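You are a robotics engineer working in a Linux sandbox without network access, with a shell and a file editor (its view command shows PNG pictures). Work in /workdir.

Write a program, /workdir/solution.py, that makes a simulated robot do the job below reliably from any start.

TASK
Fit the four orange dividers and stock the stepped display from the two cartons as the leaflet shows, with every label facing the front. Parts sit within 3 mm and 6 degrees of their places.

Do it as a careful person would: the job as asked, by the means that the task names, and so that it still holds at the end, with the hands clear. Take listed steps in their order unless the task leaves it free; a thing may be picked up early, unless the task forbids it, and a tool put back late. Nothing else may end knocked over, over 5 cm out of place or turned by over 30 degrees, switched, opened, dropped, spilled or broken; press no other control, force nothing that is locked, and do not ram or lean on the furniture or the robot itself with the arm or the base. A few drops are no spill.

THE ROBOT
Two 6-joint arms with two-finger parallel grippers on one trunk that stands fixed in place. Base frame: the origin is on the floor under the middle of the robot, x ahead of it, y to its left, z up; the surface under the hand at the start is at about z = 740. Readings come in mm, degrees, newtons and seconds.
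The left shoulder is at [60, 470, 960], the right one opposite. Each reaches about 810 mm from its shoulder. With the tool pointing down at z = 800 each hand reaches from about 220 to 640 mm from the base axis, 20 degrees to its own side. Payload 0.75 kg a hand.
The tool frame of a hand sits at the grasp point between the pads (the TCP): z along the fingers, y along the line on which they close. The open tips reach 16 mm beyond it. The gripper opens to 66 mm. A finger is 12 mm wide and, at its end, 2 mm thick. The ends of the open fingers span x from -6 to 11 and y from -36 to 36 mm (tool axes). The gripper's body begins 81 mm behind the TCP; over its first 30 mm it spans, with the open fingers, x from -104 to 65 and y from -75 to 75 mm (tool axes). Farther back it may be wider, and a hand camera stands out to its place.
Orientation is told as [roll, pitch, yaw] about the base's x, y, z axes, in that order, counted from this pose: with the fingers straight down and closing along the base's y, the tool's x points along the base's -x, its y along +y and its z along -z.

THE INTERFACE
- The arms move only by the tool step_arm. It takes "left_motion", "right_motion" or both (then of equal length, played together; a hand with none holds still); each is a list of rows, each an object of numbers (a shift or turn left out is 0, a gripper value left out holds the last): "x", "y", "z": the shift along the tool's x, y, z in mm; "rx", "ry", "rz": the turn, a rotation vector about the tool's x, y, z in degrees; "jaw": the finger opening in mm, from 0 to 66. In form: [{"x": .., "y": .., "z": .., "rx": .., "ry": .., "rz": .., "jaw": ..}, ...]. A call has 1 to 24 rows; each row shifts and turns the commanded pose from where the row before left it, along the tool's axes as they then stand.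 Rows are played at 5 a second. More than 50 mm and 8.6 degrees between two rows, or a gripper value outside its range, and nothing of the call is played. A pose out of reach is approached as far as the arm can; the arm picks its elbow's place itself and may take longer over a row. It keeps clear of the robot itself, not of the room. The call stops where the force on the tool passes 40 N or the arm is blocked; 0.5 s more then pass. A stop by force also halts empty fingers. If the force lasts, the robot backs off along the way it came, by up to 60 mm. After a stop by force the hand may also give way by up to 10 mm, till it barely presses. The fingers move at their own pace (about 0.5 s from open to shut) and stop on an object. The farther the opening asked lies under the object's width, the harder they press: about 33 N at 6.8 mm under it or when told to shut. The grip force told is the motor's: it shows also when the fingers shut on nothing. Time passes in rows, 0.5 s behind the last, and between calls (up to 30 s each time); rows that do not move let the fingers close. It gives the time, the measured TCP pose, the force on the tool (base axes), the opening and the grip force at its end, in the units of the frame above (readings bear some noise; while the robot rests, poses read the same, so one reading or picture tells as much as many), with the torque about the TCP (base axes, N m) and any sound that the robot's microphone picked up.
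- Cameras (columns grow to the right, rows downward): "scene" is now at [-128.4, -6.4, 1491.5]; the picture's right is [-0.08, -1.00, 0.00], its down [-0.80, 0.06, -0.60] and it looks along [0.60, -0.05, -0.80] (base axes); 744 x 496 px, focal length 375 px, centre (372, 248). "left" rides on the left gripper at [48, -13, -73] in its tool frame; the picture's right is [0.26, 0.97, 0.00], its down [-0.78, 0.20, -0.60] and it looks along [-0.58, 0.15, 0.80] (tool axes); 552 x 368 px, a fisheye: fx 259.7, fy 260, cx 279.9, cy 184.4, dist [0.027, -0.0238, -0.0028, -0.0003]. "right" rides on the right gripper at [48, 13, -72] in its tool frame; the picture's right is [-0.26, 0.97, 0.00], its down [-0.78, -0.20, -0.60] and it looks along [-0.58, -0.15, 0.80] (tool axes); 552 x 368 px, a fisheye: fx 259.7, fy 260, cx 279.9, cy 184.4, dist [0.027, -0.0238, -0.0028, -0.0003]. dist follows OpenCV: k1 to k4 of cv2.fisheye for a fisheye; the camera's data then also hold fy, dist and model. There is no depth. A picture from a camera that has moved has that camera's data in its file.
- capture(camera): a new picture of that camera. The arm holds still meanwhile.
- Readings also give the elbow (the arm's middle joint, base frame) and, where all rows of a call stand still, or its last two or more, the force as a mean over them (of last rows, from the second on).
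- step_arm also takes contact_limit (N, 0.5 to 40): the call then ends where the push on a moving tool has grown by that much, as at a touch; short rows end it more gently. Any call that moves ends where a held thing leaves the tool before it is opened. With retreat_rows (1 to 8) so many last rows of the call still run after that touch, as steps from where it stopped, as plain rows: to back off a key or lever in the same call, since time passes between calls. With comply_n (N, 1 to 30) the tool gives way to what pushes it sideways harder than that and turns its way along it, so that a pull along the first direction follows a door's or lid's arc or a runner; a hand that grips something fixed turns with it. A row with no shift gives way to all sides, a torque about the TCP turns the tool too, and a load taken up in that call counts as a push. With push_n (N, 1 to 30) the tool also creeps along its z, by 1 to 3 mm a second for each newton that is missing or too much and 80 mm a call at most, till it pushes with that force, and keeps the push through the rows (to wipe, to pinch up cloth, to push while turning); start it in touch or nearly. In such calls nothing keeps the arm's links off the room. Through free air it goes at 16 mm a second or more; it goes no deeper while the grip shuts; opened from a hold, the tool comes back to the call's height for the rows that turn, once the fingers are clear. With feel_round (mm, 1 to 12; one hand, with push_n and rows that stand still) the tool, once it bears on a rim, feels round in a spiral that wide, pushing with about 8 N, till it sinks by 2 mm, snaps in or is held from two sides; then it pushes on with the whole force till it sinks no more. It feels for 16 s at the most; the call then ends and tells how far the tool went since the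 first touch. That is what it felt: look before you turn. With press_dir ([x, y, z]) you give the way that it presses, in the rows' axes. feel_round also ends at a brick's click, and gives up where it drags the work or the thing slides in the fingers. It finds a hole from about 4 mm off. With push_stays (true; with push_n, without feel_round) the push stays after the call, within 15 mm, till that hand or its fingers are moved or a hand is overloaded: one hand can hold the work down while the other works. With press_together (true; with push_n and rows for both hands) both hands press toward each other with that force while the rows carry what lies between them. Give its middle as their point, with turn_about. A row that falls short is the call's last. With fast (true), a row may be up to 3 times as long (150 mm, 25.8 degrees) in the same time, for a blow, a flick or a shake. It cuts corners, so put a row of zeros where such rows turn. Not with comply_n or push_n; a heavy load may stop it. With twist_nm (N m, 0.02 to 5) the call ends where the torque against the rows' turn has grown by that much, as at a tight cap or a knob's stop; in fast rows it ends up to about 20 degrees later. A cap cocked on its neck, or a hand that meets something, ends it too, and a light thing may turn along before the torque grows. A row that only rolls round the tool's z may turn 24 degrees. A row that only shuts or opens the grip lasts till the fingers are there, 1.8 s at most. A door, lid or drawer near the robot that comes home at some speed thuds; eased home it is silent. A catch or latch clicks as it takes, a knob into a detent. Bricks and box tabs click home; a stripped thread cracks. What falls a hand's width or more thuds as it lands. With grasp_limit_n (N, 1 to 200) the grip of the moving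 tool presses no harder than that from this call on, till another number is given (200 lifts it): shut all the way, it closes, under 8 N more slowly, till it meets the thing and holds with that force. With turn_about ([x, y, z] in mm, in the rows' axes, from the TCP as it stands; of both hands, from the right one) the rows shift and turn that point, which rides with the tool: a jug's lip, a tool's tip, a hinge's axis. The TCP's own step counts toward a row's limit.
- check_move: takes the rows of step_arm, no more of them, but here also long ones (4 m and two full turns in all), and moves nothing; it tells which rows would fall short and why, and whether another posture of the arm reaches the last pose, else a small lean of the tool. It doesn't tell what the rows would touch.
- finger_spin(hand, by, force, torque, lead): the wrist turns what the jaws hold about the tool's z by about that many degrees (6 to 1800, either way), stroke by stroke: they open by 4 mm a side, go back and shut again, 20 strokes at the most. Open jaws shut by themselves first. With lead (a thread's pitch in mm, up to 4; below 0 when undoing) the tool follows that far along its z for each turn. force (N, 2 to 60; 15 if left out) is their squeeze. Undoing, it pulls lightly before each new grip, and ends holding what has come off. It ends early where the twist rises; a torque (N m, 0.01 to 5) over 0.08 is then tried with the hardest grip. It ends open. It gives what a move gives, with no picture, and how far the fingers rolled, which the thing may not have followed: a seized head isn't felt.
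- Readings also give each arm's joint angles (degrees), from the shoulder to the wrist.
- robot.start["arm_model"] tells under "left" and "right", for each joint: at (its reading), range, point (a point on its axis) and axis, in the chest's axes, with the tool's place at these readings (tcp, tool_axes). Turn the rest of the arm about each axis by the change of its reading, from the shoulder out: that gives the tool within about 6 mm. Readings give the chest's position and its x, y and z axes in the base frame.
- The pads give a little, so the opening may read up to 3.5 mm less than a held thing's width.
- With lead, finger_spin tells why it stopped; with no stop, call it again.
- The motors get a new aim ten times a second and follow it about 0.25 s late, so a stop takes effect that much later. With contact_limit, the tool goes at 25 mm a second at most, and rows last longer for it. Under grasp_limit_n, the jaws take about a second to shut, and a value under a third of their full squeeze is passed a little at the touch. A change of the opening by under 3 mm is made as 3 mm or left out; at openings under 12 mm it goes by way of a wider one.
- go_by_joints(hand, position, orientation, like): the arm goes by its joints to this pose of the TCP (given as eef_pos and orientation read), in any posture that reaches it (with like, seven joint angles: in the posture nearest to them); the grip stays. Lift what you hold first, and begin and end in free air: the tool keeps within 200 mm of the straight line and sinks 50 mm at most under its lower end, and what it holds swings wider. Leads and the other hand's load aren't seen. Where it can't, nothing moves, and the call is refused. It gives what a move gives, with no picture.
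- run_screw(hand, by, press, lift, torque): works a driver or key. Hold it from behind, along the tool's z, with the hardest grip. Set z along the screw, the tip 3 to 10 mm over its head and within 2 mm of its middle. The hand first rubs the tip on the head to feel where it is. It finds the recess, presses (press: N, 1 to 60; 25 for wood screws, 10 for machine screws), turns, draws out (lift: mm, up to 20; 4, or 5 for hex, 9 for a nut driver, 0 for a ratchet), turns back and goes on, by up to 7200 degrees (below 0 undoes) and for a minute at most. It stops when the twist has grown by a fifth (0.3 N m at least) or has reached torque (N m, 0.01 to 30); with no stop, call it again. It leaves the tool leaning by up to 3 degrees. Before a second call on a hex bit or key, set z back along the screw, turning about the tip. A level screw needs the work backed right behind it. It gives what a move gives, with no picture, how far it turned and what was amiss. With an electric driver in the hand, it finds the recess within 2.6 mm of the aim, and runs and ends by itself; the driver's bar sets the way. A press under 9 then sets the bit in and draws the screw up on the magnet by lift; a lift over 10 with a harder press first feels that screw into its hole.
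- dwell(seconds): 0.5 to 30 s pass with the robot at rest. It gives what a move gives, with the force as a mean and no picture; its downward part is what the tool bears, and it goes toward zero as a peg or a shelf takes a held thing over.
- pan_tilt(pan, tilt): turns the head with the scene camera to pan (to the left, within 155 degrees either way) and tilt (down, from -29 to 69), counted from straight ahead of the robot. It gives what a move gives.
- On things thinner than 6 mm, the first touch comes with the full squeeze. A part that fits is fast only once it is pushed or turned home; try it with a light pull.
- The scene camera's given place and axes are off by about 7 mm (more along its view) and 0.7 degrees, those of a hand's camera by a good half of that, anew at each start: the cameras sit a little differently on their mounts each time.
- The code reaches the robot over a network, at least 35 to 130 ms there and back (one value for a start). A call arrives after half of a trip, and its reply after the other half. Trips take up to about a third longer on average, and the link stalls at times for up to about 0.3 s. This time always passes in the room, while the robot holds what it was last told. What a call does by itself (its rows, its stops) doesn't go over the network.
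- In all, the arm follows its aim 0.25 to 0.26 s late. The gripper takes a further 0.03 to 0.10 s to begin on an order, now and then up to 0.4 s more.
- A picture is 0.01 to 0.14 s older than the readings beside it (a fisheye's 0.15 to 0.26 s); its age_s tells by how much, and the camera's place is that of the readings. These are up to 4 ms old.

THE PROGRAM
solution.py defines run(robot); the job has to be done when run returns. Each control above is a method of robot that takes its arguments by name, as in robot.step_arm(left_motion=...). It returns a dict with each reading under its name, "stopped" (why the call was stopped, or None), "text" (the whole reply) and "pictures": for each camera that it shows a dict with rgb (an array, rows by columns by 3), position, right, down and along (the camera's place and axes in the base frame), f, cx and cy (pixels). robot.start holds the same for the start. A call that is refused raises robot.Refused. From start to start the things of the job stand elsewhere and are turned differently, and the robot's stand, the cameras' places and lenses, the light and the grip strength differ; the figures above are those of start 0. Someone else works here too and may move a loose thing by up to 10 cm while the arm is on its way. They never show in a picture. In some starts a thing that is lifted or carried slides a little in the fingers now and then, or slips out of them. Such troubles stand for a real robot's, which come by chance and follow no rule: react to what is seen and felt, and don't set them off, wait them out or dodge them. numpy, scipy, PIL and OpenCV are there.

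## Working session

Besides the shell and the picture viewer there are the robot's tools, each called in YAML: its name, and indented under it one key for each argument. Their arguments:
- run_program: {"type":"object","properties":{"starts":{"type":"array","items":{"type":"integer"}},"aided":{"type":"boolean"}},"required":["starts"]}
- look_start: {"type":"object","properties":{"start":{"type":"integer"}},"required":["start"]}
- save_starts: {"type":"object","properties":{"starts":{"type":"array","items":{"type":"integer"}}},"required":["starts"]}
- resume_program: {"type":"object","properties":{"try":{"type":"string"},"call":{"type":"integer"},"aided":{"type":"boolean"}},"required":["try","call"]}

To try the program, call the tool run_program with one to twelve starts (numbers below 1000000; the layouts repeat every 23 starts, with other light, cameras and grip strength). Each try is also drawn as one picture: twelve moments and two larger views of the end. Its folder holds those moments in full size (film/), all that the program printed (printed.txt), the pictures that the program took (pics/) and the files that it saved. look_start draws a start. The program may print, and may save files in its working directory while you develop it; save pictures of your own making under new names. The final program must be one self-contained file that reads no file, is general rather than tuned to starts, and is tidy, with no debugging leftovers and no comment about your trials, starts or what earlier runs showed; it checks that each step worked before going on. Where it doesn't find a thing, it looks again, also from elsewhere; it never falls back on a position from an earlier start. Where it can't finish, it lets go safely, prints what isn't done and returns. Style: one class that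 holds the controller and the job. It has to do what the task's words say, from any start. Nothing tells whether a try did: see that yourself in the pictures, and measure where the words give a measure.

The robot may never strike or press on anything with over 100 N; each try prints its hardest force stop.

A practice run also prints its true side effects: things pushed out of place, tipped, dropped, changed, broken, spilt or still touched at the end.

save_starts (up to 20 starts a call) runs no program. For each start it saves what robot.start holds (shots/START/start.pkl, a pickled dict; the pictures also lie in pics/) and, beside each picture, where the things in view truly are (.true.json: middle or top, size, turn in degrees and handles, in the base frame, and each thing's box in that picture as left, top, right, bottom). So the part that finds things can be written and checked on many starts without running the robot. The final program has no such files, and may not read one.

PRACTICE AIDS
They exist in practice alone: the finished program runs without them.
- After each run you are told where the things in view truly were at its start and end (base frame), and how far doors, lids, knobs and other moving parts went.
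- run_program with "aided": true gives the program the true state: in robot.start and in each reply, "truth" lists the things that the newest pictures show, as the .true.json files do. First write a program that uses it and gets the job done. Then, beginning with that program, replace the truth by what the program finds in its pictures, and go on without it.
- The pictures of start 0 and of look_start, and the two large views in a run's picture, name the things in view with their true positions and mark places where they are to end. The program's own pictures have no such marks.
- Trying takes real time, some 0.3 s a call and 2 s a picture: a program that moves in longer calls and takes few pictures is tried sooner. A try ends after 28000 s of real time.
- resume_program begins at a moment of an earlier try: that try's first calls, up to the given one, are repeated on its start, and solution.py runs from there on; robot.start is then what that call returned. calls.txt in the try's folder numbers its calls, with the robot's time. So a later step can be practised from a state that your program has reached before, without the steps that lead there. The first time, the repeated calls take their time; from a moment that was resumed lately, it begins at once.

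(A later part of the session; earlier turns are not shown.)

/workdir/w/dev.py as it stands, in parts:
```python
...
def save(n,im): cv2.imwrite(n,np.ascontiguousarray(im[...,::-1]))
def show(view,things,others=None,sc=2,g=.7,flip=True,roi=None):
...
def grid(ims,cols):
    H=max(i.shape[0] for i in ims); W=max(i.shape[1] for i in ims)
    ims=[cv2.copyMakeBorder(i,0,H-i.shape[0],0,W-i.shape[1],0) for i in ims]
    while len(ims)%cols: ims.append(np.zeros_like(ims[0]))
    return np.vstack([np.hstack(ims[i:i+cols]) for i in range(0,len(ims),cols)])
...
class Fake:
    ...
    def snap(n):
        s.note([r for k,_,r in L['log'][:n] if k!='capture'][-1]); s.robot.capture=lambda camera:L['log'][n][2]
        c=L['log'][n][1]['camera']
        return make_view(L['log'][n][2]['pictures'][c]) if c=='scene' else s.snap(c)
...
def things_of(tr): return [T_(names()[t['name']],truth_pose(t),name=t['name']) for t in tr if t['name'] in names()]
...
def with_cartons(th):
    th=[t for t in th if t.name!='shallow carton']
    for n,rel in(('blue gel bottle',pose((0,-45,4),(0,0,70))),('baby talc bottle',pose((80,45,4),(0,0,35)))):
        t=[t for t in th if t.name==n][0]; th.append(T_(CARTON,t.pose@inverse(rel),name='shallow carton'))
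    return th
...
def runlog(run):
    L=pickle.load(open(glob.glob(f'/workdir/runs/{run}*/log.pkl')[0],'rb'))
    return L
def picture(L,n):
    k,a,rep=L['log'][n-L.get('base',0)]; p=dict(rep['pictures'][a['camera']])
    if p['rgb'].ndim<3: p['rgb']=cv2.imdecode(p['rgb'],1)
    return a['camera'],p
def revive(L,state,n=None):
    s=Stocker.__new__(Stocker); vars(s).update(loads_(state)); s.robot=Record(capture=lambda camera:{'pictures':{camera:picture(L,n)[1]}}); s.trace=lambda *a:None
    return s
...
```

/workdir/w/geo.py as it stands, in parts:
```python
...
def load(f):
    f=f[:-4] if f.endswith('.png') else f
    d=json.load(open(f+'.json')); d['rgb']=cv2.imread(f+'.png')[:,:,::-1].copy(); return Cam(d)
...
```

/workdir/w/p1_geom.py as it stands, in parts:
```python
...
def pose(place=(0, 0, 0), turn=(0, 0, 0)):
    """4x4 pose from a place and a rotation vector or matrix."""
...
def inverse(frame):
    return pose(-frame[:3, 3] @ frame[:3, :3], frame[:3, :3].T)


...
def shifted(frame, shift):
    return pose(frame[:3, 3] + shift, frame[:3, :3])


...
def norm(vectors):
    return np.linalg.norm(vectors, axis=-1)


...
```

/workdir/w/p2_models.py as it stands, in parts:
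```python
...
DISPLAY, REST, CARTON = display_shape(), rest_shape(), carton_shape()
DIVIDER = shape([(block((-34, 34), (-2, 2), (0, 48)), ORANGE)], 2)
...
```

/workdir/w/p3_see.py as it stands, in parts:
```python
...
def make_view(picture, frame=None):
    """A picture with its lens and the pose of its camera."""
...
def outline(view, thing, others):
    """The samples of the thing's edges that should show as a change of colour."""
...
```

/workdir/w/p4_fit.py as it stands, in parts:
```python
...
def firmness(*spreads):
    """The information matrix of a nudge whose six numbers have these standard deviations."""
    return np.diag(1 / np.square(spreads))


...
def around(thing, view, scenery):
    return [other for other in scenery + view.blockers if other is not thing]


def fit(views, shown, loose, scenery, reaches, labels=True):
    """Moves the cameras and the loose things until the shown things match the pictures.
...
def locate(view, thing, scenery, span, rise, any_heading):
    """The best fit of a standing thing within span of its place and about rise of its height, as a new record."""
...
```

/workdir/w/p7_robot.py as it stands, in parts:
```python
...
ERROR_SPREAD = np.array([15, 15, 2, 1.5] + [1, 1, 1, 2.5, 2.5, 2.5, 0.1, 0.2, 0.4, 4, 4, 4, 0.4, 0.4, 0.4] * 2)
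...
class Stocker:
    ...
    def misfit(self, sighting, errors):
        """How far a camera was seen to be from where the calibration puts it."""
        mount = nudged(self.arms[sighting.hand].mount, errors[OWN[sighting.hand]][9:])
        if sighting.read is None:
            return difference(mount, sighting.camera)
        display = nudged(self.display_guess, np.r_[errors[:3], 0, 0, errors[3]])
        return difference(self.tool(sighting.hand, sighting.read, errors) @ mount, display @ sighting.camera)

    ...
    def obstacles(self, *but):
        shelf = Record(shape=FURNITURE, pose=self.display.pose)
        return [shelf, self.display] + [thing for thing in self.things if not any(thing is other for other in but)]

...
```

run_program:
  starts: [1,2,3,4,7,9,12,16,19,22]
  aided: true

```text
start 1: the program ran to its end; ended at 151 s after 74 calls; force stops 0; side effects: none; picture: runs/015_start1/film.png
truly, at the start (base frame, mm): shelf divider middle [421.0, 128.0, 772.0], turned -82.0 degrees; shelf divider middle [428.0, 78.0, 772.0], turned -82.0 degrees; shelf divider middle [435.0, 29.0, 772.0], turned -82.0 degrees; shelf divider middle [442.0, -21.0, 772.0], turned -82.0 degrees; baby talc bottle middle [596.0, 422.0, 828.0], turned -63.0 degrees; baby talc bottle middle [583.0, 328.0, 828.0], turned -148.0 degrees; body spray can middle [769.0, -332.0, 808.0], turned -21.0 degrees; body spray can middle [783.0, -421.0, 808.0], turned -126.0 degrees; blue gel bottle middle [699.0, -435.0, 812.0], turned -11.0 degrees; mint toothpaste box middle [500.0, 390.0, 761.0], turned -94.0 degrees; mint toothpaste box middle [426.0, 400.0, 761.0], turned -103.0 degrees; cotton swab tub middle [685.0, -346.0, 787.0], turned -146.0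 degrees; cotton swab tub middle [615.0, -449.0, 787.0], turned -41.0 degrees; school glue bottle middle [601.0, -360.0, 798.0], turned -136.0 degrees; divider rest middle [431.0, 53.0, 752.0], turned -82.0 degrees; shallow carton middle [510.0, 389.0, 757.0], turned -98.0 degrees
truly, at the end (base frame, mm): shelf divider middle [421.0, 128.0, 772.0], turned -82.0 degrees; shelf divider middle [428.0, 78.0, 772.0], turned -82.0 degrees; shelf divider middle [435.0, 29.0, 772.0], turned -82.0 degrees; shelf divider middle [442.0, -21.0, 772.0], turned -82.0 degrees; baby talc bottle middle [596.0, 422.0, 828.0], turned -63.0 degrees; baby talc bottle middle [583.0, 328.0, 828.0], turned -148.0 degrees; body spray can middle [769.0, -332.0, 808.0], turned -21.0 degrees; body spray can middle [783.0, -421.0, 808.0], turned -126.0 degrees; blue gel bottle middle [699.0, -435.0, 812.0], turned -11.0 degrees; mint toothpaste box middle [500.0, 390.0, 761.0], turned -94.0 degrees; mint toothpaste box middle [426.0, 400.0, 761.0], turned -103.0 degrees; cotton swab tub middle [685.0, -346.0, 787.0], turned -146.0 degrees; cotton swab tub middle [615.0, -449.0, 787.0], turned -41.0 degrees; school glue bottle middle [601.0, -360.0, 798.0], turned -136.0 degrees; shallow carton middle [692.0, -390.0, 757.0], turned -81.0 degrees; shallow carton middle [510.0, 389.0, 757.0], turned -98.0 degrees
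display 0.6746538592012844 [508.82  -7.73 740.  ]
14
errors [ 7.49 12.91 -1.36  0.48 -0.29  1.06 -0.43  3.04  0.71  0.03 -0.05 -0.03  0.33  1.76 -0.39  1.8  -0.25 -0.09  0.32 -0.56  0.56 -0.17  2.32 -1.32  4.62 -0.03 -0.    0.38  0.61  2.46  0.16  0.07  0.16
  0.14] [516.32   5.18 738.64]
calls 74 time 138

start 2: the program ran to its end; ended at 151 s after 73 calls; force stops 0; side effects: none; picture: runs/015_start2/film.png
truly, at the start (base frame, mm): shelf divider middle [433.0, 83.0, 772.0], turned -69.0 degrees; shelf divider middle [451.0, 36.0, 772.0], turned -69.0 degrees; shelf divider middle [469.0, -10.0, 772.0], turned -69.0 degrees; shelf divider middle [487.0, -57.0, 772.0], turned -69.0 degrees; baby talc bottle middle [592.0, 411.0, 828.0], turned -33.0 degrees; baby talc bottle middle [627.0, 322.0, 828.0], turned -118.0 degrees; body spray can middle [675.0, -457.0, 808.0], turned -62.0 degrees; body spray can middle [627.0, -533.0, 808.0], turned -167.0 degrees; blue gel bottle middle [555.0, -488.0, 812.0], turned -52.0 degrees; mint toothpaste box middle [525.0, 336.0, 761.0], turned -64.0 degrees; mint toothpaste box middle [455.0, 308.0, 761.0], turned -73.0 degrees; cotton swab tub middle [603.0, -412.0, 787.0], turned 173.0 degrees; cotton swab tub middle [483.0, -443.0, 787.0], turned -82.0 degrees; school glue bottle middle [531.0, -367.0, 798.0], turned -177.0 degrees; divider rest middle [460.0, 13.0, 752.0], turned -69.0 degrees
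truly, at the end (base frame, mm): shelf divider middle [433.0, 83.0, 772.0], turned -69.0 degrees; shelf divider middle [451.0, 36.0, 772.0], turned -69.0 degrees; shelf divider middle [469.0, -10.0, 772.0], turned -69.0 degrees; shelf divider middle [487.0, -57.0, 772.0], turned -69.0 degrees; baby talc bottle middle [592.0, 411.0, 828.0], turned -33.0 degrees; baby talc bottle middle [627.0, 322.0, 828.0], turned -118.0 degrees; body spray can middle [675.0, -457.0, 808.0], turned -62.0 degrees; body spray can middle [627.0, -533.0, 808.0], turned -167.0 degrees; blue gel bottle middle [555.0, -488.0, 812.0], turned -52.0 degrees; mint toothpaste box middle [525.0, 336.0, 761.0], turned -64.0 degrees; mint toothpaste box middle [455.0, 308.0, 761.0], turned -73.0 degrees; cotton swab tub middle [603.0, -412.0, 787.0], turned 173.0 degrees; cotton swab tub middle [483.0, -443.0, 787.0], turned -82.0 degrees; school glue bottle middle [531.0, -367.0, 798.0], turned -177.0 degrees; shallow carton middle [579.0, -450.0, 757.0], turned -122.0 degrees; shallow carton middle [534.0, 339.0, 757.0], turned -68.0 degrees
display 0.614912188907106 [560.21 -43.98 740.  ]
14
errors [ 2.69 -5.75 -3.15 -0.73 -1.6   0.66 -0.21  4.94 -0.03  0.76  0.02 -0.05  0.2  -3.13  4.01  0.3  -0.53  0.15  0.17  1.34  0.89  0.57 -4.16 -0.6   0.72 -0.04 -0.14  0.22 -3.18 -2.64  2.17  0.34 -0.48
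 -0.09] [562.9  -49.72 736.85]
calls 73 time 140

start 3: the program ran to its end; ended at 151 s after 73 calls; force stops 0; side effects: none; picture: runs/015_start3/film.png
truly, at the start (base frame, mm): shelf divider middle [388.0, -100.0, 772.0], turned -77.0 degrees; shelf divider middle [399.0, -149.0, 772.0], turned -77.0 degrees; shelf divider middle [411.0, -198.0, 772.0], turned -77.0 degrees; shelf divider middle [423.0, -246.0, 772.0], turned -77.0 degrees; baby talc bottle middle [564.0, 376.0, 828.0], turned -34.0 degrees; baby talc bottle middle [599.0, 287.0, 828.0], turned -119.0 degrees; body spray can middle [652.0, -447.0, 808.0], turned -24.0 degrees; body spray can middle [661.0, -537.0, 808.0], turned -129.0 degrees; blue gel bottle middle [577.0, -546.0, 812.0], turned -14.0 degrees; mint toothpaste box middle [497.0, 301.0, 761.0], turned -65.0 degrees; mint toothpaste box middle [427.0, 274.0, 761.0], turned -74.0 degrees; cotton swab tub middle [567.0, -456.0, 787.0], turned -149.0 degrees; cotton swab tub middle [492.0, -555.0, 787.0], turned -44.0 degrees; school glue bottle middle [483.0, -465.0, 798.0], turned -139.0 degrees; divider rest middle [405.0, -173.0, 752.0], turned -77.0 degrees; shallow carton middle [506.0, 305.0, 757.0], turned -69.0 degrees
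truly, at the end (base frame, mm): shelf divider middle [388.0, -100.0, 772.0], turned -77.0 degrees; shelf divider middle [399.0, -149.0, 772.0], turned -77.0 degrees; shelf divider middle [411.0, -198.0, 772.0], turned -77.0 degrees; shelf divider middle [423.0, -246.0, 772.0], turned -77.0 degrees; baby talc bottle middle [564.0, 376.0, 828.0], turned -34.0 degrees; baby talc bottle middle [599.0, 287.0, 828.0], turned -119.0 degrees; body spray can middle [652.0, -447.0, 808.0], turned -24.0 degrees; body spray can middle [661.0, -537.0, 808.0], turned -129.0 degrees; blue gel bottle middle [577.0, -546.0, 812.0], turned -14.0 degrees; mint toothpaste box middle [497.0, 301.0, 761.0], turned -65.0 degrees; mint toothpaste box middle [427.0, 274.0, 761.0], turned -74.0 degrees; cotton swab tub middle [567.0, -456.0, 787.0], turned -149.0 degrees; cotton swab tub middle [492.0, -555.0, 787.0], turned -44.0 degrees; school glue bottle middle [483.0, -465.0, 798.0], turned -139.0 degrees; shallow carton middle [572.0, -501.0, 757.0], turned -84.0 degrees; divider rest middle [405.0, -173.0, 752.0], turned -77.0 degrees
display 0.7411291303053713 [507.46 -86.39 740.  ]
14
errors [  9.75 -12.04  -1.08  -0.88  -1.22   0.1   -0.01   4.35  -0.92   2.24   0.07  -0.06   0.34  -4.1   -3.51  -0.84  -0.39  -0.65  -0.31   0.42   1.11  -0.35  -1.49  -0.15  -0.21  -0.05  -0.16   0.2
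  -3.    -2.17   0.33  -0.1   -0.86   0.25] [517.21 -98.44 738.92]
calls 73 time 138

start 4: the program ran to its end; ended at 154 s after 73 calls; force stops 0; side effects: none; picture: runs/015_start4/film.png
truly, at the start (base frame, mm): shelf divider middle [443.0, -69.0, 772.0], turned -100.0 degrees; shelf divider middle [434.0, -118.0, 772.0], turned -100.0 degrees; shelf divider middle [425.0, -167.0, 772.0], turned -100.0 degrees; shelf divider middle [416.0, -216.0, 772.0], turned -100.0 degrees; baby talc bottle middle [753.0, 388.0, 828.0], turned -42.0 degrees; baby talc bottle middle [775.0, 296.0, 828.0], turned -127.0 degrees; body spray can middle [605.0, -384.0, 808.0], turned -21.0 degrees; body spray can middle [618.0, -473.0, 808.0], turned -126.0 degrees; blue gel bottle middle [534.0, -486.0, 812.0], turned -11.0 degrees; mint toothpaste box middle [676.0, 324.0, 761.0], turned -73.0 degrees; mint toothpaste box middle [603.0, 306.0, 761.0], turned -82.0 degrees; cotton swab tub middle [521.0, -397.0, 787.0], turned -146.0 degrees; cotton swab tub middle [450.0, -499.0, 787.0], turned -41.0 degrees; school glue bottle middle [437.0, -410.0, 798.0], turned -136.0 degrees; divider rest middle [430.0, -142.0, 752.0], turned -100.0 degrees; shallow carton middle [527.0, -441.0, 757.0], turned -81.0 degrees
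truly, at the end (base frame, mm): shelf divider middle [443.0, -69.0, 772.0], turned -100.0 degrees; shelf divider middle [434.0, -118.0, 772.0], turned -100.0 degrees; shelf divider middle [425.0, -167.0, 772.0], turned -100.0 degrees; shelf divider middle [416.0, -216.0, 772.0], turned -100.0 degrees; baby talc bottle middle [753.0, 388.0, 828.0], turned -42.0 degrees; baby talc bottle middle [775.0, 296.0, 828.0], turned -127.0 degrees; body spray can middle [605.0, -384.0, 808.0], turned -21.0 degrees; body spray can middle [618.0, -473.0, 808.0], turned -126.0 degrees; blue gel bottle middle [534.0, -486.0, 812.0], turned -11.0 degrees; mint toothpaste box middle [676.0, 324.0, 761.0], turned -73.0 degrees; mint toothpaste box middle [603.0, 306.0, 761.0], turned -82.0 degrees; cotton swab tub middle [521.0, -397.0, 787.0], turned -146.0 degrees; cotton swab tub middle [450.0, -499.0, 787.0], turned -41.0 degrees; school glue bottle middle [437.0, -410.0, 798.0], turned -136.0 degrees; shallow carton middle [527.0, -441.0, 757.0], turned -81.0 degrees; divider rest middle [430.0, -142.0, 752.0], turned -100.0 degrees
display 0.6627875137687822 [514.72 -41.07 740.  ]
14
errors [ -0.1  -10.7   -0.31   0.41   0.12   0.26  -0.3   -0.37  -0.41  -0.23  -0.     0.05   0.32   1.02   3.42  -3.63  -0.51  -0.04   0.08   0.19   0.79  -0.43  -1.54   0.59  -2.1   -0.05   0.01   0.37
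  -3.71  -3.4   -1.45  -0.06  -0.22  -0.32] [514.63 -51.77 739.69]
calls 73 time 137

start 7: the program ran to its end; ended at 155 s after 74 calls; force stops 0; side effects: none; picture: runs/015_start7/film.png
truly, at the start (base frame, mm): shelf divider middle [436.0, 34.0, 772.0], turned -88.0 degrees; shelf divider middle [438.0, -16.0, 772.0], turned -88.0 degrees; shelf divider middle [440.0, -66.0, 772.0], turned -88.0 degrees; shelf divider middle [441.0, -116.0, 772.0], turned -88.0 degrees; baby talc bottle middle [749.0, 438.0, 828.0], turned -48.0 degrees; baby talc bottle middle [762.0, 344.0, 828.0], turned -133.0 degrees; body spray can middle [634.0, -344.0, 808.0], turned -44.0 degrees; body spray can middle [613.0, -432.0, 808.0], turned -149.0 degrees; blue gel bottle middle [530.0, -411.0, 812.0], turned -34.0 degrees; mint toothpaste box middle [666.0, 382.0, 761.0], turned -79.0 degrees; mint toothpaste box middle [591.0, 372.0, 761.0], turned -88.0 degrees; cotton swab tub middle [552.0, -324.0, 787.0], turned -169.0 degrees; cotton swab tub middle [448.0, -391.0, 787.0], turned -64.0 degrees; school glue bottle middle [469.0, -304.0, 798.0], turned -159.0 degrees; divider rest middle [439.0, -41.0, 752.0], turned -88.0 degrees; shallow carton middle [541.0, -368.0, 757.0], turned -104.0 degrees
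truly, at the end (base frame, mm): shelf divider middle [436.0, 34.0, 772.0], turned -88.0 degrees; shelf divider middle [438.0, -16.0, 772.0], turned -88.0 degrees; shelf divider middle [440.0, -66.0, 772.0], turned -88.0 degrees; shelf divider middle [441.0, -116.0, 772.0], turned -88.0 degrees; baby talc bottle middle [749.0, 438.0, 828.0], turned -48.0 degrees; baby talc bottle middle [762.0, 344.0, 828.0], turned -133.0 degrees; body spray can middle [634.0, -344.0, 808.0], turned -44.0 degrees; body spray can middle [613.0, -432.0, 808.0], turned -149.0 degrees; blue gel bottle middle [530.0, -411.0, 812.0], turned -34.0 degrees; mint toothpaste box middle [666.0, 382.0, 761.0], turned -79.0 degrees; mint toothpaste box middle [591.0, 372.0, 761.0], turned -88.0 degrees; cotton swab tub middle [552.0, -324.0, 787.0], turned -169.0 degrees; cotton swab tub middle [448.0, -391.0, 787.0], turned -64.0 degrees; school glue bottle middle [469.0, -304.0, 798.0], turned -159.0 degrees; shallow carton middle [541.0, -368.0, 757.0], turned -104.0 degrees
display 0.7089158514317289 [515.49  -5.41 740.  ]
14
errors [-2.65  6.78 -0.23  0.95  0.72  0.33 -0.1  -0.83  1.01  1.86 -0.02  0.03  0.38  2.45 -1.24  0.18  0.3   0.06  0.13 -1.09  0.69 -0.61  2.62  1.15 -2.56 -0.04  0.02  0.48 -5.84  1.75  3.56 -0.03 -0.21
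  0.08] [512.84   1.37 739.77]
calls 74 time 143

start 9: the program ran to its end; ended at 152 s after 74 calls; force stops 0; side effects: none; picture: runs/015_start9/film.png
truly, at the start (base frame, mm): shelf divider middle [450.0, 46.0, 772.0], turned -96.0 degrees; shelf divider middle [445.0, -4.0, 772.0], turned -96.0 degrees; shelf divider middle [439.0, -54.0, 772.0], turned -96.0 degrees; shelf divider middle [434.0, -103.0, 772.0], turned -96.0 degrees; baby talc bottle middle [784.0, 430.0, 828.0], turned -57.0 degrees; baby talc bottle middle [780.0, 335.0, 828.0], turned -142.0 degrees; body spray can middle [617.0, -372.0, 808.0], turned -46.0 degrees; body spray can middle [593.0, -459.0, 808.0], turned -151.0 degrees; blue gel bottle middle [511.0, -436.0, 812.0], turned -36.0 degrees; mint toothpaste box middle [692.0, 388.0, 761.0], turned -88.0 degrees; mint toothpaste box middle [617.0, 390.0, 761.0], turned -97.0 degrees; cotton swab tub middle [535.0, -349.0, 787.0], turned -171.0 degrees; cotton swab tub middle [429.0, -413.0, 787.0], turned -66.0 degrees; school glue bottle middle [454.0, -326.0, 798.0], turned -161.0 degrees; shallow carton middle [523.0, -392.0, 757.0], turned -106.0 degrees; divider rest middle [442.0, -29.0, 752.0], turned -96.0 degrees
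truly, at the end (base frame, mm): shelf divider middle [450.0, 46.0, 772.0], turned -96.0 degrees; shelf divider middle [445.0, -4.0, 772.0], turned -96.0 degrees; shelf divider middle [439.0, -54.0, 772.0], turned -96.0 degrees; shelf divider middle [434.0, -103.0, 772.0], turned -96.0 degrees; baby talc bottle middle [784.0, 430.0, 828.0], turned -57.0 degrees; baby talc bottle middle [780.0, 335.0, 828.0], turned -142.0 degrees; body spray can middle [617.0, -372.0, 808.0], turned -46.0 degrees; body spray can middle [593.0, -459.0, 808.0], turned -151.0 degrees; blue gel bottle middle [511.0, -436.0, 812.0], turned -36.0 degrees; mint toothpaste box middle [692.0, 388.0, 761.0], turned -88.0 degrees; mint toothpaste box middle [617.0, 390.0, 761.0], turned -97.0 degrees; cotton swab tub middle [535.0, -349.0, 787.0], turned -171.0 degrees; cotton swab tub middle [429.0, -413.0, 787.0], turned -66.0 degrees; school glue bottle middle [454.0, -326.0, 798.0], turned -161.0 degrees; shallow carton middle [523.0, -392.0, 757.0], turned -106.0 degrees
display 0.7530278928452787 [508.52   1.36 740.  ]
14
errors [ 9.77  3.14 -0.91  0.47  1.35  0.64 -0.41 -1.29  0.65  1.04 -0.03  0.08  0.46 -2.11  1.71 -1.46  0.02  0.28  0.24 -0.99  0.52 -0.31  3.02 -1.43 -1.85 -0.02  0.02  0.52  1.49  0.46 -8.72  0.01 -0.27
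 -0.19] [518.28   4.5  739.09]
calls 74 time 146

start 12: the program ran to its end; ended at 149 s after 73 calls; force stops 0; side effects: none; picture: runs/015_start12/film.png
truly, at the start (base frame, mm): shelf divider middle [425.0, -33.0, 772.0], turned -111.0 degrees; shelf divider middle [407.0, -80.0, 772.0], turned -111.0 degrees; shelf divider middle [389.0, -127.0, 772.0], turned -111.0 degrees; shelf divider middle [372.0, -173.0, 772.0], turned -111.0 degrees; baby talc bottle middle [682.0, 372.0, 828.0], turned -46.0 degrees; baby talc bottle middle [697.0, 278.0, 828.0], turned -131.0 degrees; body spray can middle [611.0, -382.0, 808.0], turned -40.0 degrees; body spray can middle [596.0, -471.0, 808.0], turned -145.0 degrees; blue gel bottle middle [512.0, -456.0, 812.0], turned -30.0 degrees; mint toothpaste box middle [600.0, 313.0, 761.0], turned -77.0 degrees; mint toothpaste box middle [526.0, 300.0, 761.0], turned -86.0 degrees; cotton swab tub middle [527.0, -368.0, 787.0], turned -165.0 degrees; cotton swab tub middle [428.0, -442.0, 787.0], turned -60.0 degrees; school glue bottle middle [443.0, -353.0, 798.0], turned -155.0 degrees; divider rest middle [398.0, -103.0, 752.0], turned -111.0 degrees; shallow carton middle [519.0, -412.0, 757.0], turned -100.0 degrees
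truly, at the end (base frame, mm): shelf divider middle [425.0, -33.0, 772.0], turned -111.0 degrees; shelf divider middle [407.0, -80.0, 772.0], turned -111.0 degrees; shelf divider middle [389.0, -127.0, 772.0], turned -111.0 degrees; shelf divider middle [372.0, -173.0, 772.0], turned -111.0 degrees; baby talc bottle middle [682.0, 372.0, 828.0], turned -46.0 degrees; baby talc bottle middle [697.0, 278.0, 828.0], turned -131.0 degrees; body spray can middle [611.0, -382.0, 808.0], turned -40.0 degrees; body spray can middle [596.0, -471.0, 808.0], turned -145.0 degrees; blue gel bottle middle [512.0, -456.0, 812.0], turned -30.0 degrees; mint toothpaste box middle [600.0, 313.0, 761.0], turned -77.0 degrees; mint toothpaste box middle [526.0, 300.0, 761.0], turned -86.0 degrees; cotton swab tub middle [527.0, -368.0, 787.0], turned -165.0 degrees; cotton swab tub middle [428.0, -442.0, 787.0], turned -60.0 degrees; school glue bottle middle [443.0, -353.0, 798.0], turned -155.0 degrees; shallow carton middle [519.0, -412.0, 757.0], turned -100.0 degrees
display 0.7489646348878394 [504.8  -43.73 740.  ]
14
errors [18.35 -3.56 -0.98  0.15  0.81  0.48 -0.41 -0.47 -0.93  1.91 -0.01  0.    0.24  2.93  4.58 -5.04  0.06 -0.14 -0.2   0.94  1.28 -0.87 -2.25 -2.8   1.33 -0.05 -0.08  0.38 -2.03  1.16 -2.29  0.27  0.26
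  0.24] [523.15 -47.29 739.02]
calls 73 time 145

start 16: the program ran to its end; ended at 150 s after 74 calls; force stops 0; side effects: none; picture: runs/015_start16/film.png
truly, at the start (base frame, mm): shelf divider middle [364.0, 127.0, 772.0], turned -61.0 degrees; shelf divider middle [388.0, 83.0, 772.0], turned -61.0 degrees; shelf divider middle [413.0, 40.0, 772.0], turned -61.0 degrees; shelf divider middle [437.0, -4.0, 772.0], turned -61.0 degrees; baby talc bottle middle [740.0, 545.0, 828.0], turned -48.0 degrees; baby talc bottle middle [752.0, 451.0, 828.0], turned -133.0 degrees; body spray can middle [639.0, -255.0, 808.0], turned -37.0 degrees; body spray can middle [628.0, -344.0, 808.0], turned -142.0 degrees; blue gel bottle middle [544.0, -334.0, 812.0], turned -27.0 degrees; mint toothpaste box middle [657.0, 489.0, 761.0], turned -79.0 degrees; mint toothpaste box middle [582.0, 479.0, 761.0], turned -88.0 degrees; cotton swab tub middle [555.0, -245.0, 787.0], turned -162.0 degrees; cotton swab tub middle [460.0, -324.0, 787.0], turned -57.0 degrees; school glue bottle middle [470.0, -235.0, 798.0], turned -152.0 degrees; divider rest middle [401.0, 62.0, 752.0], turned -61.0 degrees; shallow carton middle [549.0, -290.0, 757.0], turned -97.0 degrees
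truly, at the end (base frame, mm): shelf divider middle [364.0, 127.0, 772.0], turned -61.0 degrees; shelf divider middle [388.0, 83.0, 772.0], turned -61.0 degrees; shelf divider middle [413.0, 40.0, 772.0], turned -61.0 degrees; shelf divider middle [437.0, -4.0, 772.0], turned -61.0 degrees; baby talc bottle middle [740.0, 545.0, 828.0], turned -48.0 degrees; baby talc bottle middle [752.0, 451.0, 828.0], turned -133.0 degrees; body spray can middle [639.0, -255.0, 808.0], turned -37.0 degrees; body spray can middle [628.0, -344.0, 808.0], turned -142.0 degrees; blue gel bottle middle [544.0, -334.0, 812.0], turned -27.0 degrees; mint toothpaste box middle [657.0, 489.0, 761.0], turned -79.0 degrees; mint toothpaste box middle [582.0, 479.0, 761.0], turned -88.0 degrees; cotton swab tub middle [555.0, -245.0, 787.0], turned -162.0 degrees; cotton swab tub middle [460.0, -324.0, 787.0], turned -57.0 degrees; school glue bottle middle [470.0, -235.0, 798.0], turned -152.0 degrees; shallow carton middle [549.0, -290.0, 757.0], turned -97.0 degrees
display 0.6904686311667143 [508.17 108.35 740.  ]
14
errors [ 5.94 -9.9   0.13  0.45  0.4   0.77 -0.65 -1.    0.61  3.67 -0.06  0.03  0.3  -2.17  0.9   5.23 -0.07  0.41  0.07 -0.36  0.31  0.1  -0.11  0.87 -0.68 -0.01 -0.07  0.54 -1.39  2.18  4.06 -0.17  0.01
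  0.01] [514.11  98.45 740.13]
calls 74 time 140

start 19: the program ran to its end; ended at 155 s after 72 calls; force stops 0; side effects: none; picture: runs/015_start19/film.png
truly, at the start (base frame, mm): shelf divider middle [391.0, 61.0, 772.0], turned -88.0 degrees; shelf divider middle [393.0, 11.0, 772.0], turned -88.0 degrees; shelf divider middle [394.0, -39.0, 772.0], turned -88.0 degrees; shelf divider middle [396.0, -89.0, 772.0], turned -88.0 degrees; baby talc bottle middle [725.0, 381.0, 828.0], turned -69.0 degrees; baby talc bottle middle [703.0, 289.0, 828.0], turned -154.0 degrees; body spray can middle [676.0, -371.0, 808.0], turned -49.0 degrees; body spray can middle [647.0, -457.0, 808.0], turned -154.0 degrees; blue gel bottle middle [567.0, -430.0, 812.0], turned -39.0 degrees; mint toothpaste box middle [627.0, 359.0, 761.0], turned -100.0 degrees; mint toothpaste box middle [554.0, 377.0, 761.0], turned -109.0 degrees; cotton swab tub middle [595.0, -344.0, 787.0], turned -174.0 degrees; cotton swab tub middle [486.0, -402.0, 787.0], turned -69.0 degrees; school glue bottle middle [515.0, -317.0, 798.0], turned -164.0 degrees; divider rest middle [393.0, -14.0, 752.0], turned -88.0 degrees; shallow carton middle [581.0, -387.0, 757.0], turned -109.0 degrees
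truly, at the end (base frame, mm): shelf divider middle [391.0, 61.0, 772.0], turned -88.0 degrees; shelf divider middle [393.0, 11.0, 772.0], turned -88.0 degrees; shelf divider middle [394.0, -39.0, 772.0], turned -88.0 degrees; shelf divider middle [396.0, -89.0, 772.0], turned -88.0 degrees; baby talc bottle middle [725.0, 381.0, 828.0], turned -69.0 degrees; baby talc bottle middle [703.0, 289.0, 828.0], turned -154.0 degrees; body spray can middle [676.0, -371.0, 808.0], turned -49.0 degrees; body spray can middle [647.0, -457.0, 808.0], turned -154.0 degrees; blue gel bottle middle [567.0, -430.0, 812.0], turned -39.0 degrees; mint toothpaste box middle [627.0, 359.0, 761.0], turned -100.0 degrees; mint toothpaste box middle [554.0, 377.0, 761.0], turned -109.0 degrees; cotton swab tub middle [595.0, -344.0, 787.0], turned -174.0 degrees; cotton swab tub middle [486.0, -402.0, 787.0], turned -69.0 degrees; school glue bottle middle [515.0, -317.0, 798.0], turned -164.0 degrees; shallow carton middle [581.0, -387.0, 757.0], turned -109.0 degrees
display 0.7113815363598811 [505.37  -2.4  740.  ]
14
errors [11.89 -0.3   0.33 -0.62  0.04  0.35 -0.29 -0.48 -1.44 -1.83 -0.02  0.05  0.51  2.6  -1.69 -2.93 -0.12 -0.31 -0.11 -2.37  0.03 -0.07  4.57  1.01  0.34 -0.01  0.05  0.48 -1.33 -4.25  0.72 -0.12 -0.48
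 -0.23] [517.26  -2.7  740.33]
calls 72 time 143

start 22: the program ran to its end; ended at 153 s after 73 calls; force stops 0; side effects: none; picture: runs/015_start22/film.png
truly, at the start (base frame, mm): shelf divider middle [433.0, 136.0, 772.0], turned -90.0 degrees; shelf divider middle [433.0, 86.0, 772.0], turned -90.0 degrees; shelf divider middle [434.0, 36.0, 772.0], turned -90.0 degrees; shelf divider middle [434.0, -14.0, 772.0], turned -90.0 degrees; baby talc bottle middle [767.0, 436.0, 828.0], turned -60.0 degrees; baby talc bottle middle [758.0, 342.0, 828.0], turned -145.0 degrees; body spray can middle [641.0, -370.0, 808.0], turned -49.0 degrees; body spray can middle [611.0, -455.0, 808.0], turned -154.0 degrees; blue gel bottle middle [531.0, -427.0, 812.0], turned -39.0 degrees; mint toothpaste box middle [673.0, 400.0, 761.0], turned -91.0 degrees; mint toothpaste box middle [599.0, 406.0, 761.0], turned -100.0 degrees; cotton swab tub middle [561.0, -342.0, 787.0], turned -174.0 degrees; cotton swab tub middle [451.0, -398.0, 787.0], turned -69.0 degrees; school glue bottle middle [481.0, -313.0, 798.0], turned -164.0 degrees; divider rest middle [434.0, 61.0, 752.0], turned -90.0 degrees
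truly, at the end (base frame, mm): shelf divider middle [433.0, 136.0, 772.0], turned -90.0 degrees; shelf divider middle [433.0, 86.0, 772.0], turned -90.0 degrees; shelf divider middle [434.0, 36.0, 772.0], turned -90.0 degrees; shelf divider middle [434.0, -14.0, 772.0], turned -90.0 degrees; baby talc bottle middle [767.0, 436.0, 828.0], turned -60.0 degrees; baby talc bottle middle [758.0, 342.0, 828.0], turned -145.0 degrees; body spray can middle [641.0, -370.0, 808.0], turned -49.0 degrees; body spray can middle [611.0, -455.0, 808.0], turned -154.0 degrees; blue gel bottle middle [531.0, -427.0, 812.0], turned -39.0 degrees; mint toothpaste box middle [673.0, 400.0, 761.0], turned -91.0 degrees; mint toothpaste box middle [599.0, 406.0, 761.0], turned -100.0 degrees; cotton swab tub middle [561.0, -342.0, 787.0], turned -174.0 degrees; cotton swab tub middle [451.0, -398.0, 787.0], turned -69.0 degrees; school glue bottle middle [481.0, -313.0, 798.0], turned -164.0 degrees; shallow carton middle [546.0, -384.0, 757.0], turned -109.0 degrees
display 0.6521849573831905 [511.48   7.31 740.  ]
14
errors [ 0.5  -8.99 -0.14 -0.43  0.64  0.66 -0.58 -1.72  1.06 -0.17 -0.05  0.05  0.22 -1.68 -4.31  0.21  0.05  0.26  0.13  0.16  0.83 -0.51 -1.4   1.54 -0.52 -0.04 -0.03  0.56 -8.22  2.27  4.12 -0.18  0.04
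 -0.1 ] [511.98  -1.68 739.86]
calls 73 time 146
```

```bash
cd /workdir/w; export OMP_NUM_THREADS=1 OPENBLAS_NUM_THREADS=1; cat > sv.py <<'E'
from dev import *
STARTS=[1,2,3,4,7,9,12,16,19,22]
def dataset(n):
    L=runlog('015_start%d/'%n if 0 else '015_start%d'%n) if 0 else pickle.load(open('/workdir/runs/015_start%d/log.pkl'%n,'rb')); keys=sorted(L['states']); views=[]; tr={}
    for k,a,rep in L['log']:
        for t in rep.get('truth') or []: tr[t['name'],tuple(np.round(np.array(t['centre'])/1))]=t
    for k in keys[:-1]:
        s=revive(L,L['states'][k],k+1); cam,p=picture(L,k+1)
        if cam=='scene':
            v=make_view(p); v.firm=firmness(12,12,12,1,1,1)
            v.guess=v.pose=s.display.pose@inverse(s.display_guess)@v.pose
            fit([v],[s.display],[],[s.display],(5,5,3,3,2,2))
        else: v=s.snap(cam)
        views.append(v)
    th=[]
    for t in things_of(tr.values()):
        if not any(o.shape is t.shape and norm(o.pose[:2,3]-t.pose[:2,3])<5 for o in th): th.append(t)
    if sum(t.shape is CARTON for t in th)<2: th=with_cartons(th)
    return s,views,th
if __name__=='__main__':
    s,views,th=dataset(int(sys.argv[1])); sc=s.obstacles()[:2]+th
    save('a.png',grid([cv2.resize(show(v,th+[s.display],sc+v.blockers,2),(744,496),interpolation=cv2.INTER_AREA) for v in views[:6]],2))
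E
python3 sv.py 12
```

```text
(no output)
```

View /workdir/w/a.png

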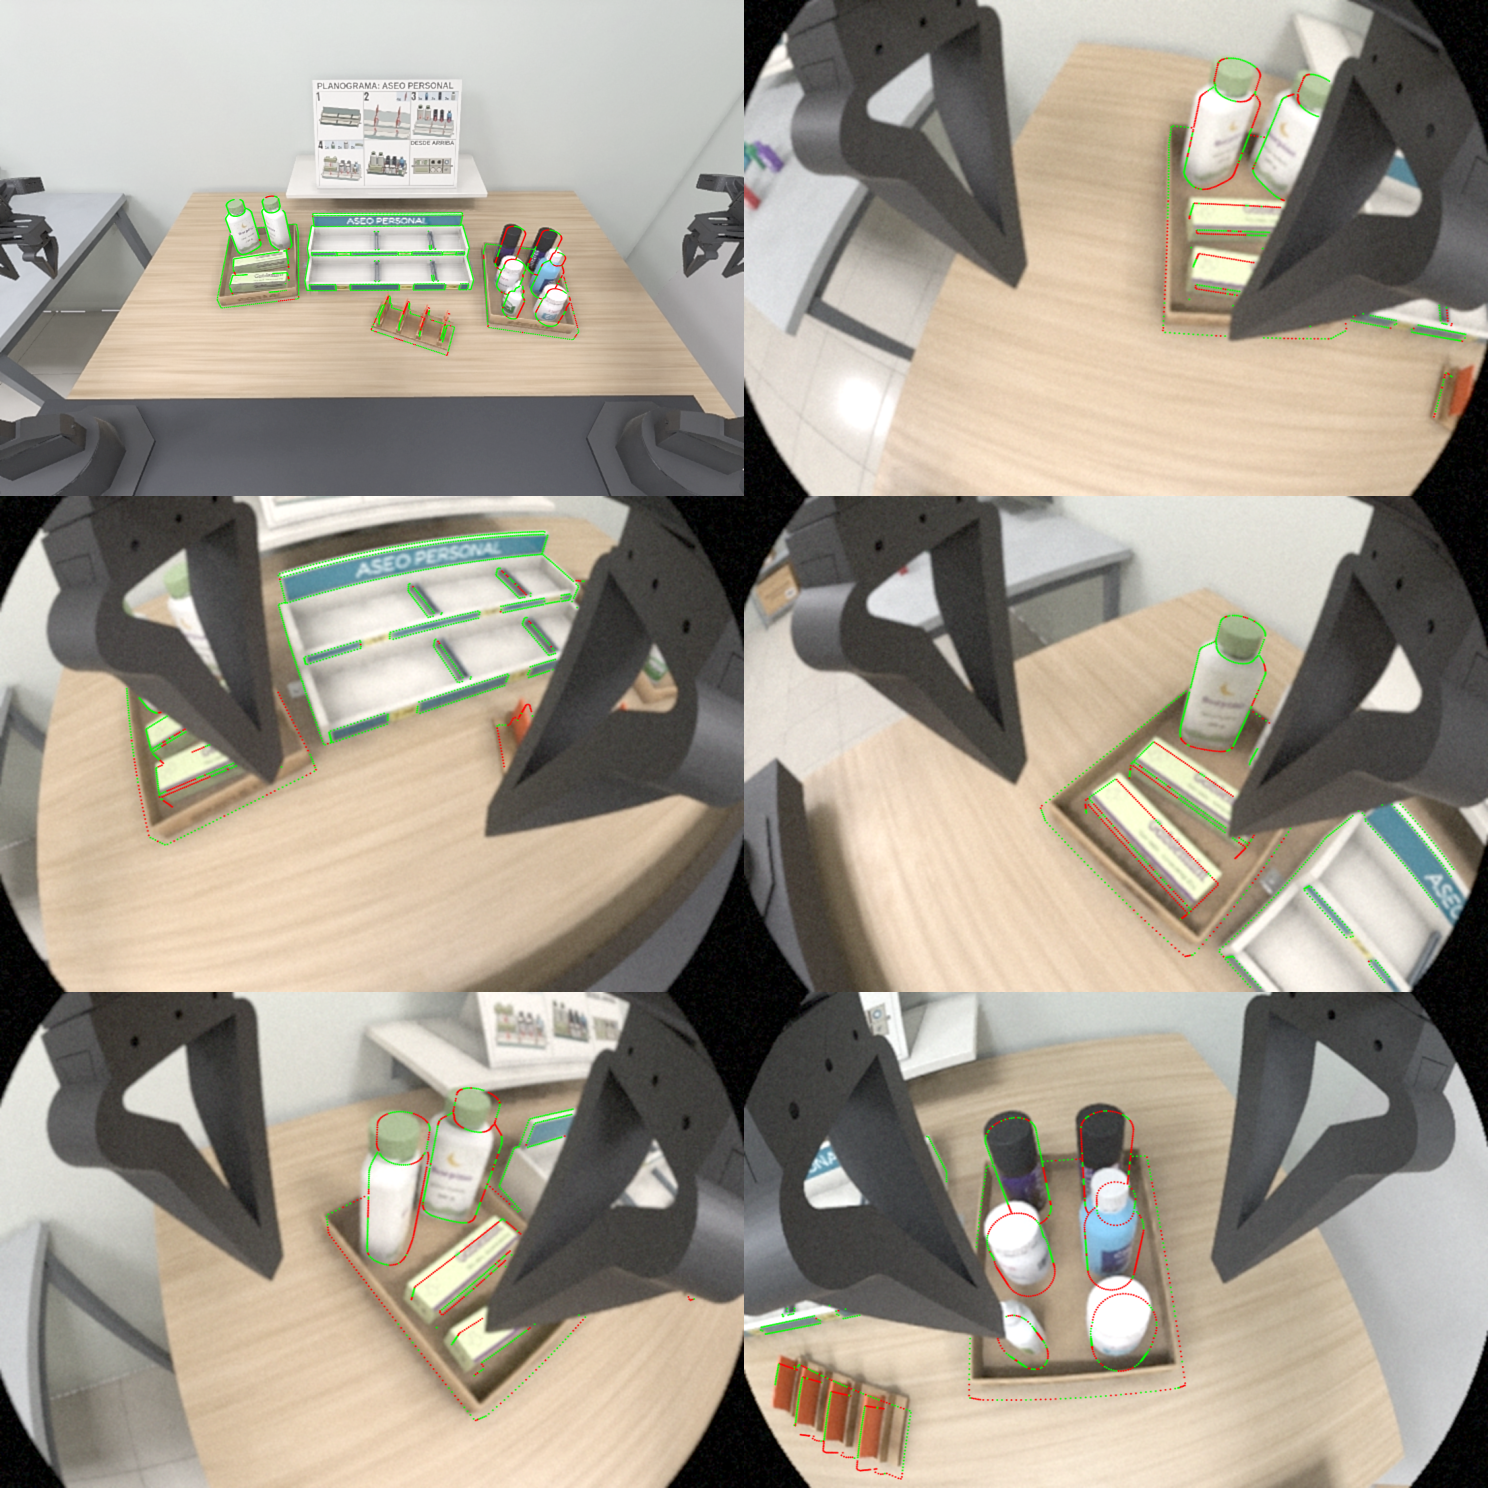

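```bash
cd /workdir/w; export OMP_NUM_THREADS=1 OPENBLAS_NUM_THREADS=1; cat > t.py <<'E'
from sv import *
out={}
for n in eval(sys.argv[1]):
    s,views,th=dataset(n); D=s.display.pose[:3,3]
    res=np.array([s.misfit(x,s.errors) for x in s.sightings if x.read is not None])
    M=np.diag(1/ERROR_SPREAD**2)+sum(x.rates.T@x.weight@x.rates for x in s.sightings); sd=np.sqrt(np.diag(np.linalg.inv(M)))
    print(n,'display',D,'n',len(s.sightings),'res',res.std(0),'sd',sd[:4])
    dx=np.array([D[0]-(562.6 if n==2 else 512.6),D[1]-round(D[1]/50)*50,D[2]-740])
    T0=[t.pose for t in th]
    for t in th: t.pose=shifted(t.pose,dx)
    sc=s.obstacles()[:2]+th; offs=[[] for _ in th]
    for i,v in enumerate(views[1:]):
        o=[]
        for k,t in enumerate(th):
            if t.shape in(CARTON,REST,DIVIDER): continue
            m=outline(v,t,around(t,v,sc))
            if len(m.index)<20 or m.length.sum()<150: continue
            f=locate(v,t,sc,8,0.01,False)
            if f.match>.4: o.append((f.pose[:3,3]-T0[k][:3,3])[:2]); offs[k].append(o[-1])
        if o: print('   view',i,len(o),np.mean(o,0).round(1),np.std(o,0).round(1))
    for k,t in enumerate(th):
        if offs[k]: t.pose=shifted(T0[k],np.r_[np.median(offs[k],0),dx[2]])
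    out[n]=[t.pose for t in th]
pickle.dump(out,open('svtrue%s.pkl'%sys.argv[2],'wb'))
E
python3 t.py "[1,2,3,4,7]" a > o.txt & python3 t.py "[9,12,16,19,22]" b > o1.txt; wait; cat o.txt o1.txt
```

```text
1 display [516.32   5.18 738.64] n 22 res [0.51 0.62 0.59 0.09 0.11 0.06] sd [0.51 0.49 0.7  0.06]
   view 0 3 [0.9 6.6] [0.4 0.6]
   view 1 3 [-0.1  2.6] [0.8 0.3]
   view 2 2 [1.8 5.7] [0.1 0. ]
   view 3 2 [1.1 7.2] [0.2 0.1]
   view 4 2 [6.1 4.7] [0.4 0.1]
   view 6 3 [6.4 5.1] [0.2 0.1]
   view 7 3 [4.8 4.3] [0.6 0.2]
2 display [562.9  -49.72 736.85] n 22 res [0.64 1.   1.07 0.14 0.16 0.14] sd [0.5  0.48 0.8  0.06]
   view 0 4 [2.2 2.8] [0.4 0.5]
   view 1 3 [ 2.3 -1.2] [0.2 0.3]
   view 2 4 [1.8 2. ] [0.3 0.6]
   view 3 2 [2.6 3.3] [0.4 0.8]
   view 4 4 [ 1.5 -2.5] [0.5 0.2]
   view 5 2 [2.1 1.9] [0.1 0. ]
   view 6 2 [ 0.3 -0.7] [0.4 0.3]
   view 7 1 [ 1.3 -2.6] [0. 0.]
3 display [517.21 -98.44 738.92] n 22 res [0.72 0.77 1.01 0.1  0.16 0.09] sd [0.56 0.53 0.7  0.06]
   view 0 1 [5.4 5.4] [0. 0.]
   view 1 3 [ 6.8 -0. ] [0.2 0.2]
   view 2 4 [5.8 4.1] [0.5 0.4]
   view 3 2 [5.9 6.3] [0.3 0.8]
   view 4 3 [ 5.2 -0.4] [0.3 0.3]
   view 5 1 [4.2 2.4] [0. 0.]
   view 6 4 [4.8 0.6] [0.3 0.5]
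   view 7 2 [ 5.  -0.3] [0.3 0.5]
4 display [514.63 -51.77 739.69] n 22 res [0.6  0.53 0.56 0.08 0.13 0.04] sd [0.53 0.5  0.71 0.06]
   view 0 4 [ 2.5 -1.5] [0.2 0.3]
   view 2 3 [ 2.3 -1.6] [0.2 0.5]
   view 3 4 [ 2.1 -1.2] [0.2 0.3]
   view 4 4 [ 1.4 -2.8] [0.2 0.4]
   view 5 1 [-0.1  0.3] [0. 0.]
   view 6 4 [ 1.  -2.4] [0.1 0.3]
   view 7 3 [ 1.  -2.8] [0.2 0.2]
7 display [512.84   1.37 739.77] n 22 res [0.46 0.48 0.66 0.08 0.13 0.05] sd [0.5  0.49 0.69 0.06]
   view 0 3 [-3.4  2.4] [0.6 0.2]
   view 1 1 [-2.3 -2.5] [0. 0.]
   view 2 3 [-2.1  2.1] [0.5 0.2]
   view 3 3 [-3.5  3.1] [0.5 0.4]
   view 4 4 [-0.2  0.5] [0.2 0.4]
   view 5 2 [-0.7  4.3] [0.1 0.3]
   view 6 5 [0.2 0.6] [0.1 0.1]
   view 7 3 [-0.3  0.1] [0. 0.]
9 display [518.28   4.5  739.09] n 22 res [0.58 0.68 0.98 0.09 0.18 0.08] sd [0.5  0.49 0.71 0.06]
   view 0 1 [-0.4  6.7] [0. 0.]
   view 2 3 [0.1 6.8] [0.7 0.2]
   view 3 1 [-1.5  8.4] [0. 0.]
   view 4 4 [7.2 3. ] [0.3 0.7]
   view 6 4 [8.1 2.7] [0.3 0.4]
12 display [523.15 -47.29 739.02] n 22 res [0.53 0.72 0.77 0.09 0.12 0.06] sd [0.52 0.5  0.72 0.06]
   view 0 2 [7.7 4.7] [0.4 0.5]
   view 1 1 [7.3 0.6] [0. 0.]
   view 2 3 [7.8 4.3] [0.7 0.2]
   view 3 2 [8.6 4. ] [1.2 1. ]
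   view 4 2 [14.   1.8] [0.  0.5]
   view 5 1 [14.8  4.1] [0. 0.]
   view 6 3 [13.5  2.4] [0.6 0.5]
16 display [514.11  98.45 740.13] n 22 res [0.44 0.52 0.73 0.08 0.14 0.05] sd [0.55 0.52 0.69 0.06]
   view 0 4 [ 0.6 -2.2] [0.4 0.4]
   view 2 3 [ 1.4 -2.6] [0.5 0.2]
   view 3 3 [ 0.4 -1.6] [0.4 0.3]
   view 5 1 [0.  0.7] [0. 0.]
   view 6 3 [-0.1 -3.7] [0.2 0.3]
19 display [517.26  -2.7  740.33] n 22 res [0.46 0.57 0.76 0.1  0.15 0.07] sd [0.49 0.48 0.7  0.06]
   view 0 3 [ 5.1 -3.1] [0.7 0.5]
   view 1 1 [ 6.5 -7.2] [0. 0.]
   view 2 3 [ 6.7 -3.4] [0.4 0.8]
   view 3 2 [ 3.1 -2. ] [1.1 0.1]
22 display [511.98  -1.68 739.86] n 21 res [0.29 0.6  0.64 0.08 0.12 0.05] sd [0.52 0.5  0.7  0.06]
   view 0 4 [-1.7 -1. ] [0.5 0.4]
   view 1 1 [-3.6 -3.9] [0. 0.]
   view 2 3 [-1.6 -1.8] [0.3 0.3]
   view 3 4 [-1.6 -1.3] [0.4 0.4]
   view 4 4 [-1.1 -2.8] [0.4 0.4]
   view 5 1 [-0.5  1. ] [0. 0.]
   view 6 5 [-0.8 -2.5] [0.2 0.4]
   view 7 2 [-1.  -3.2] [0.3 0.3]
```

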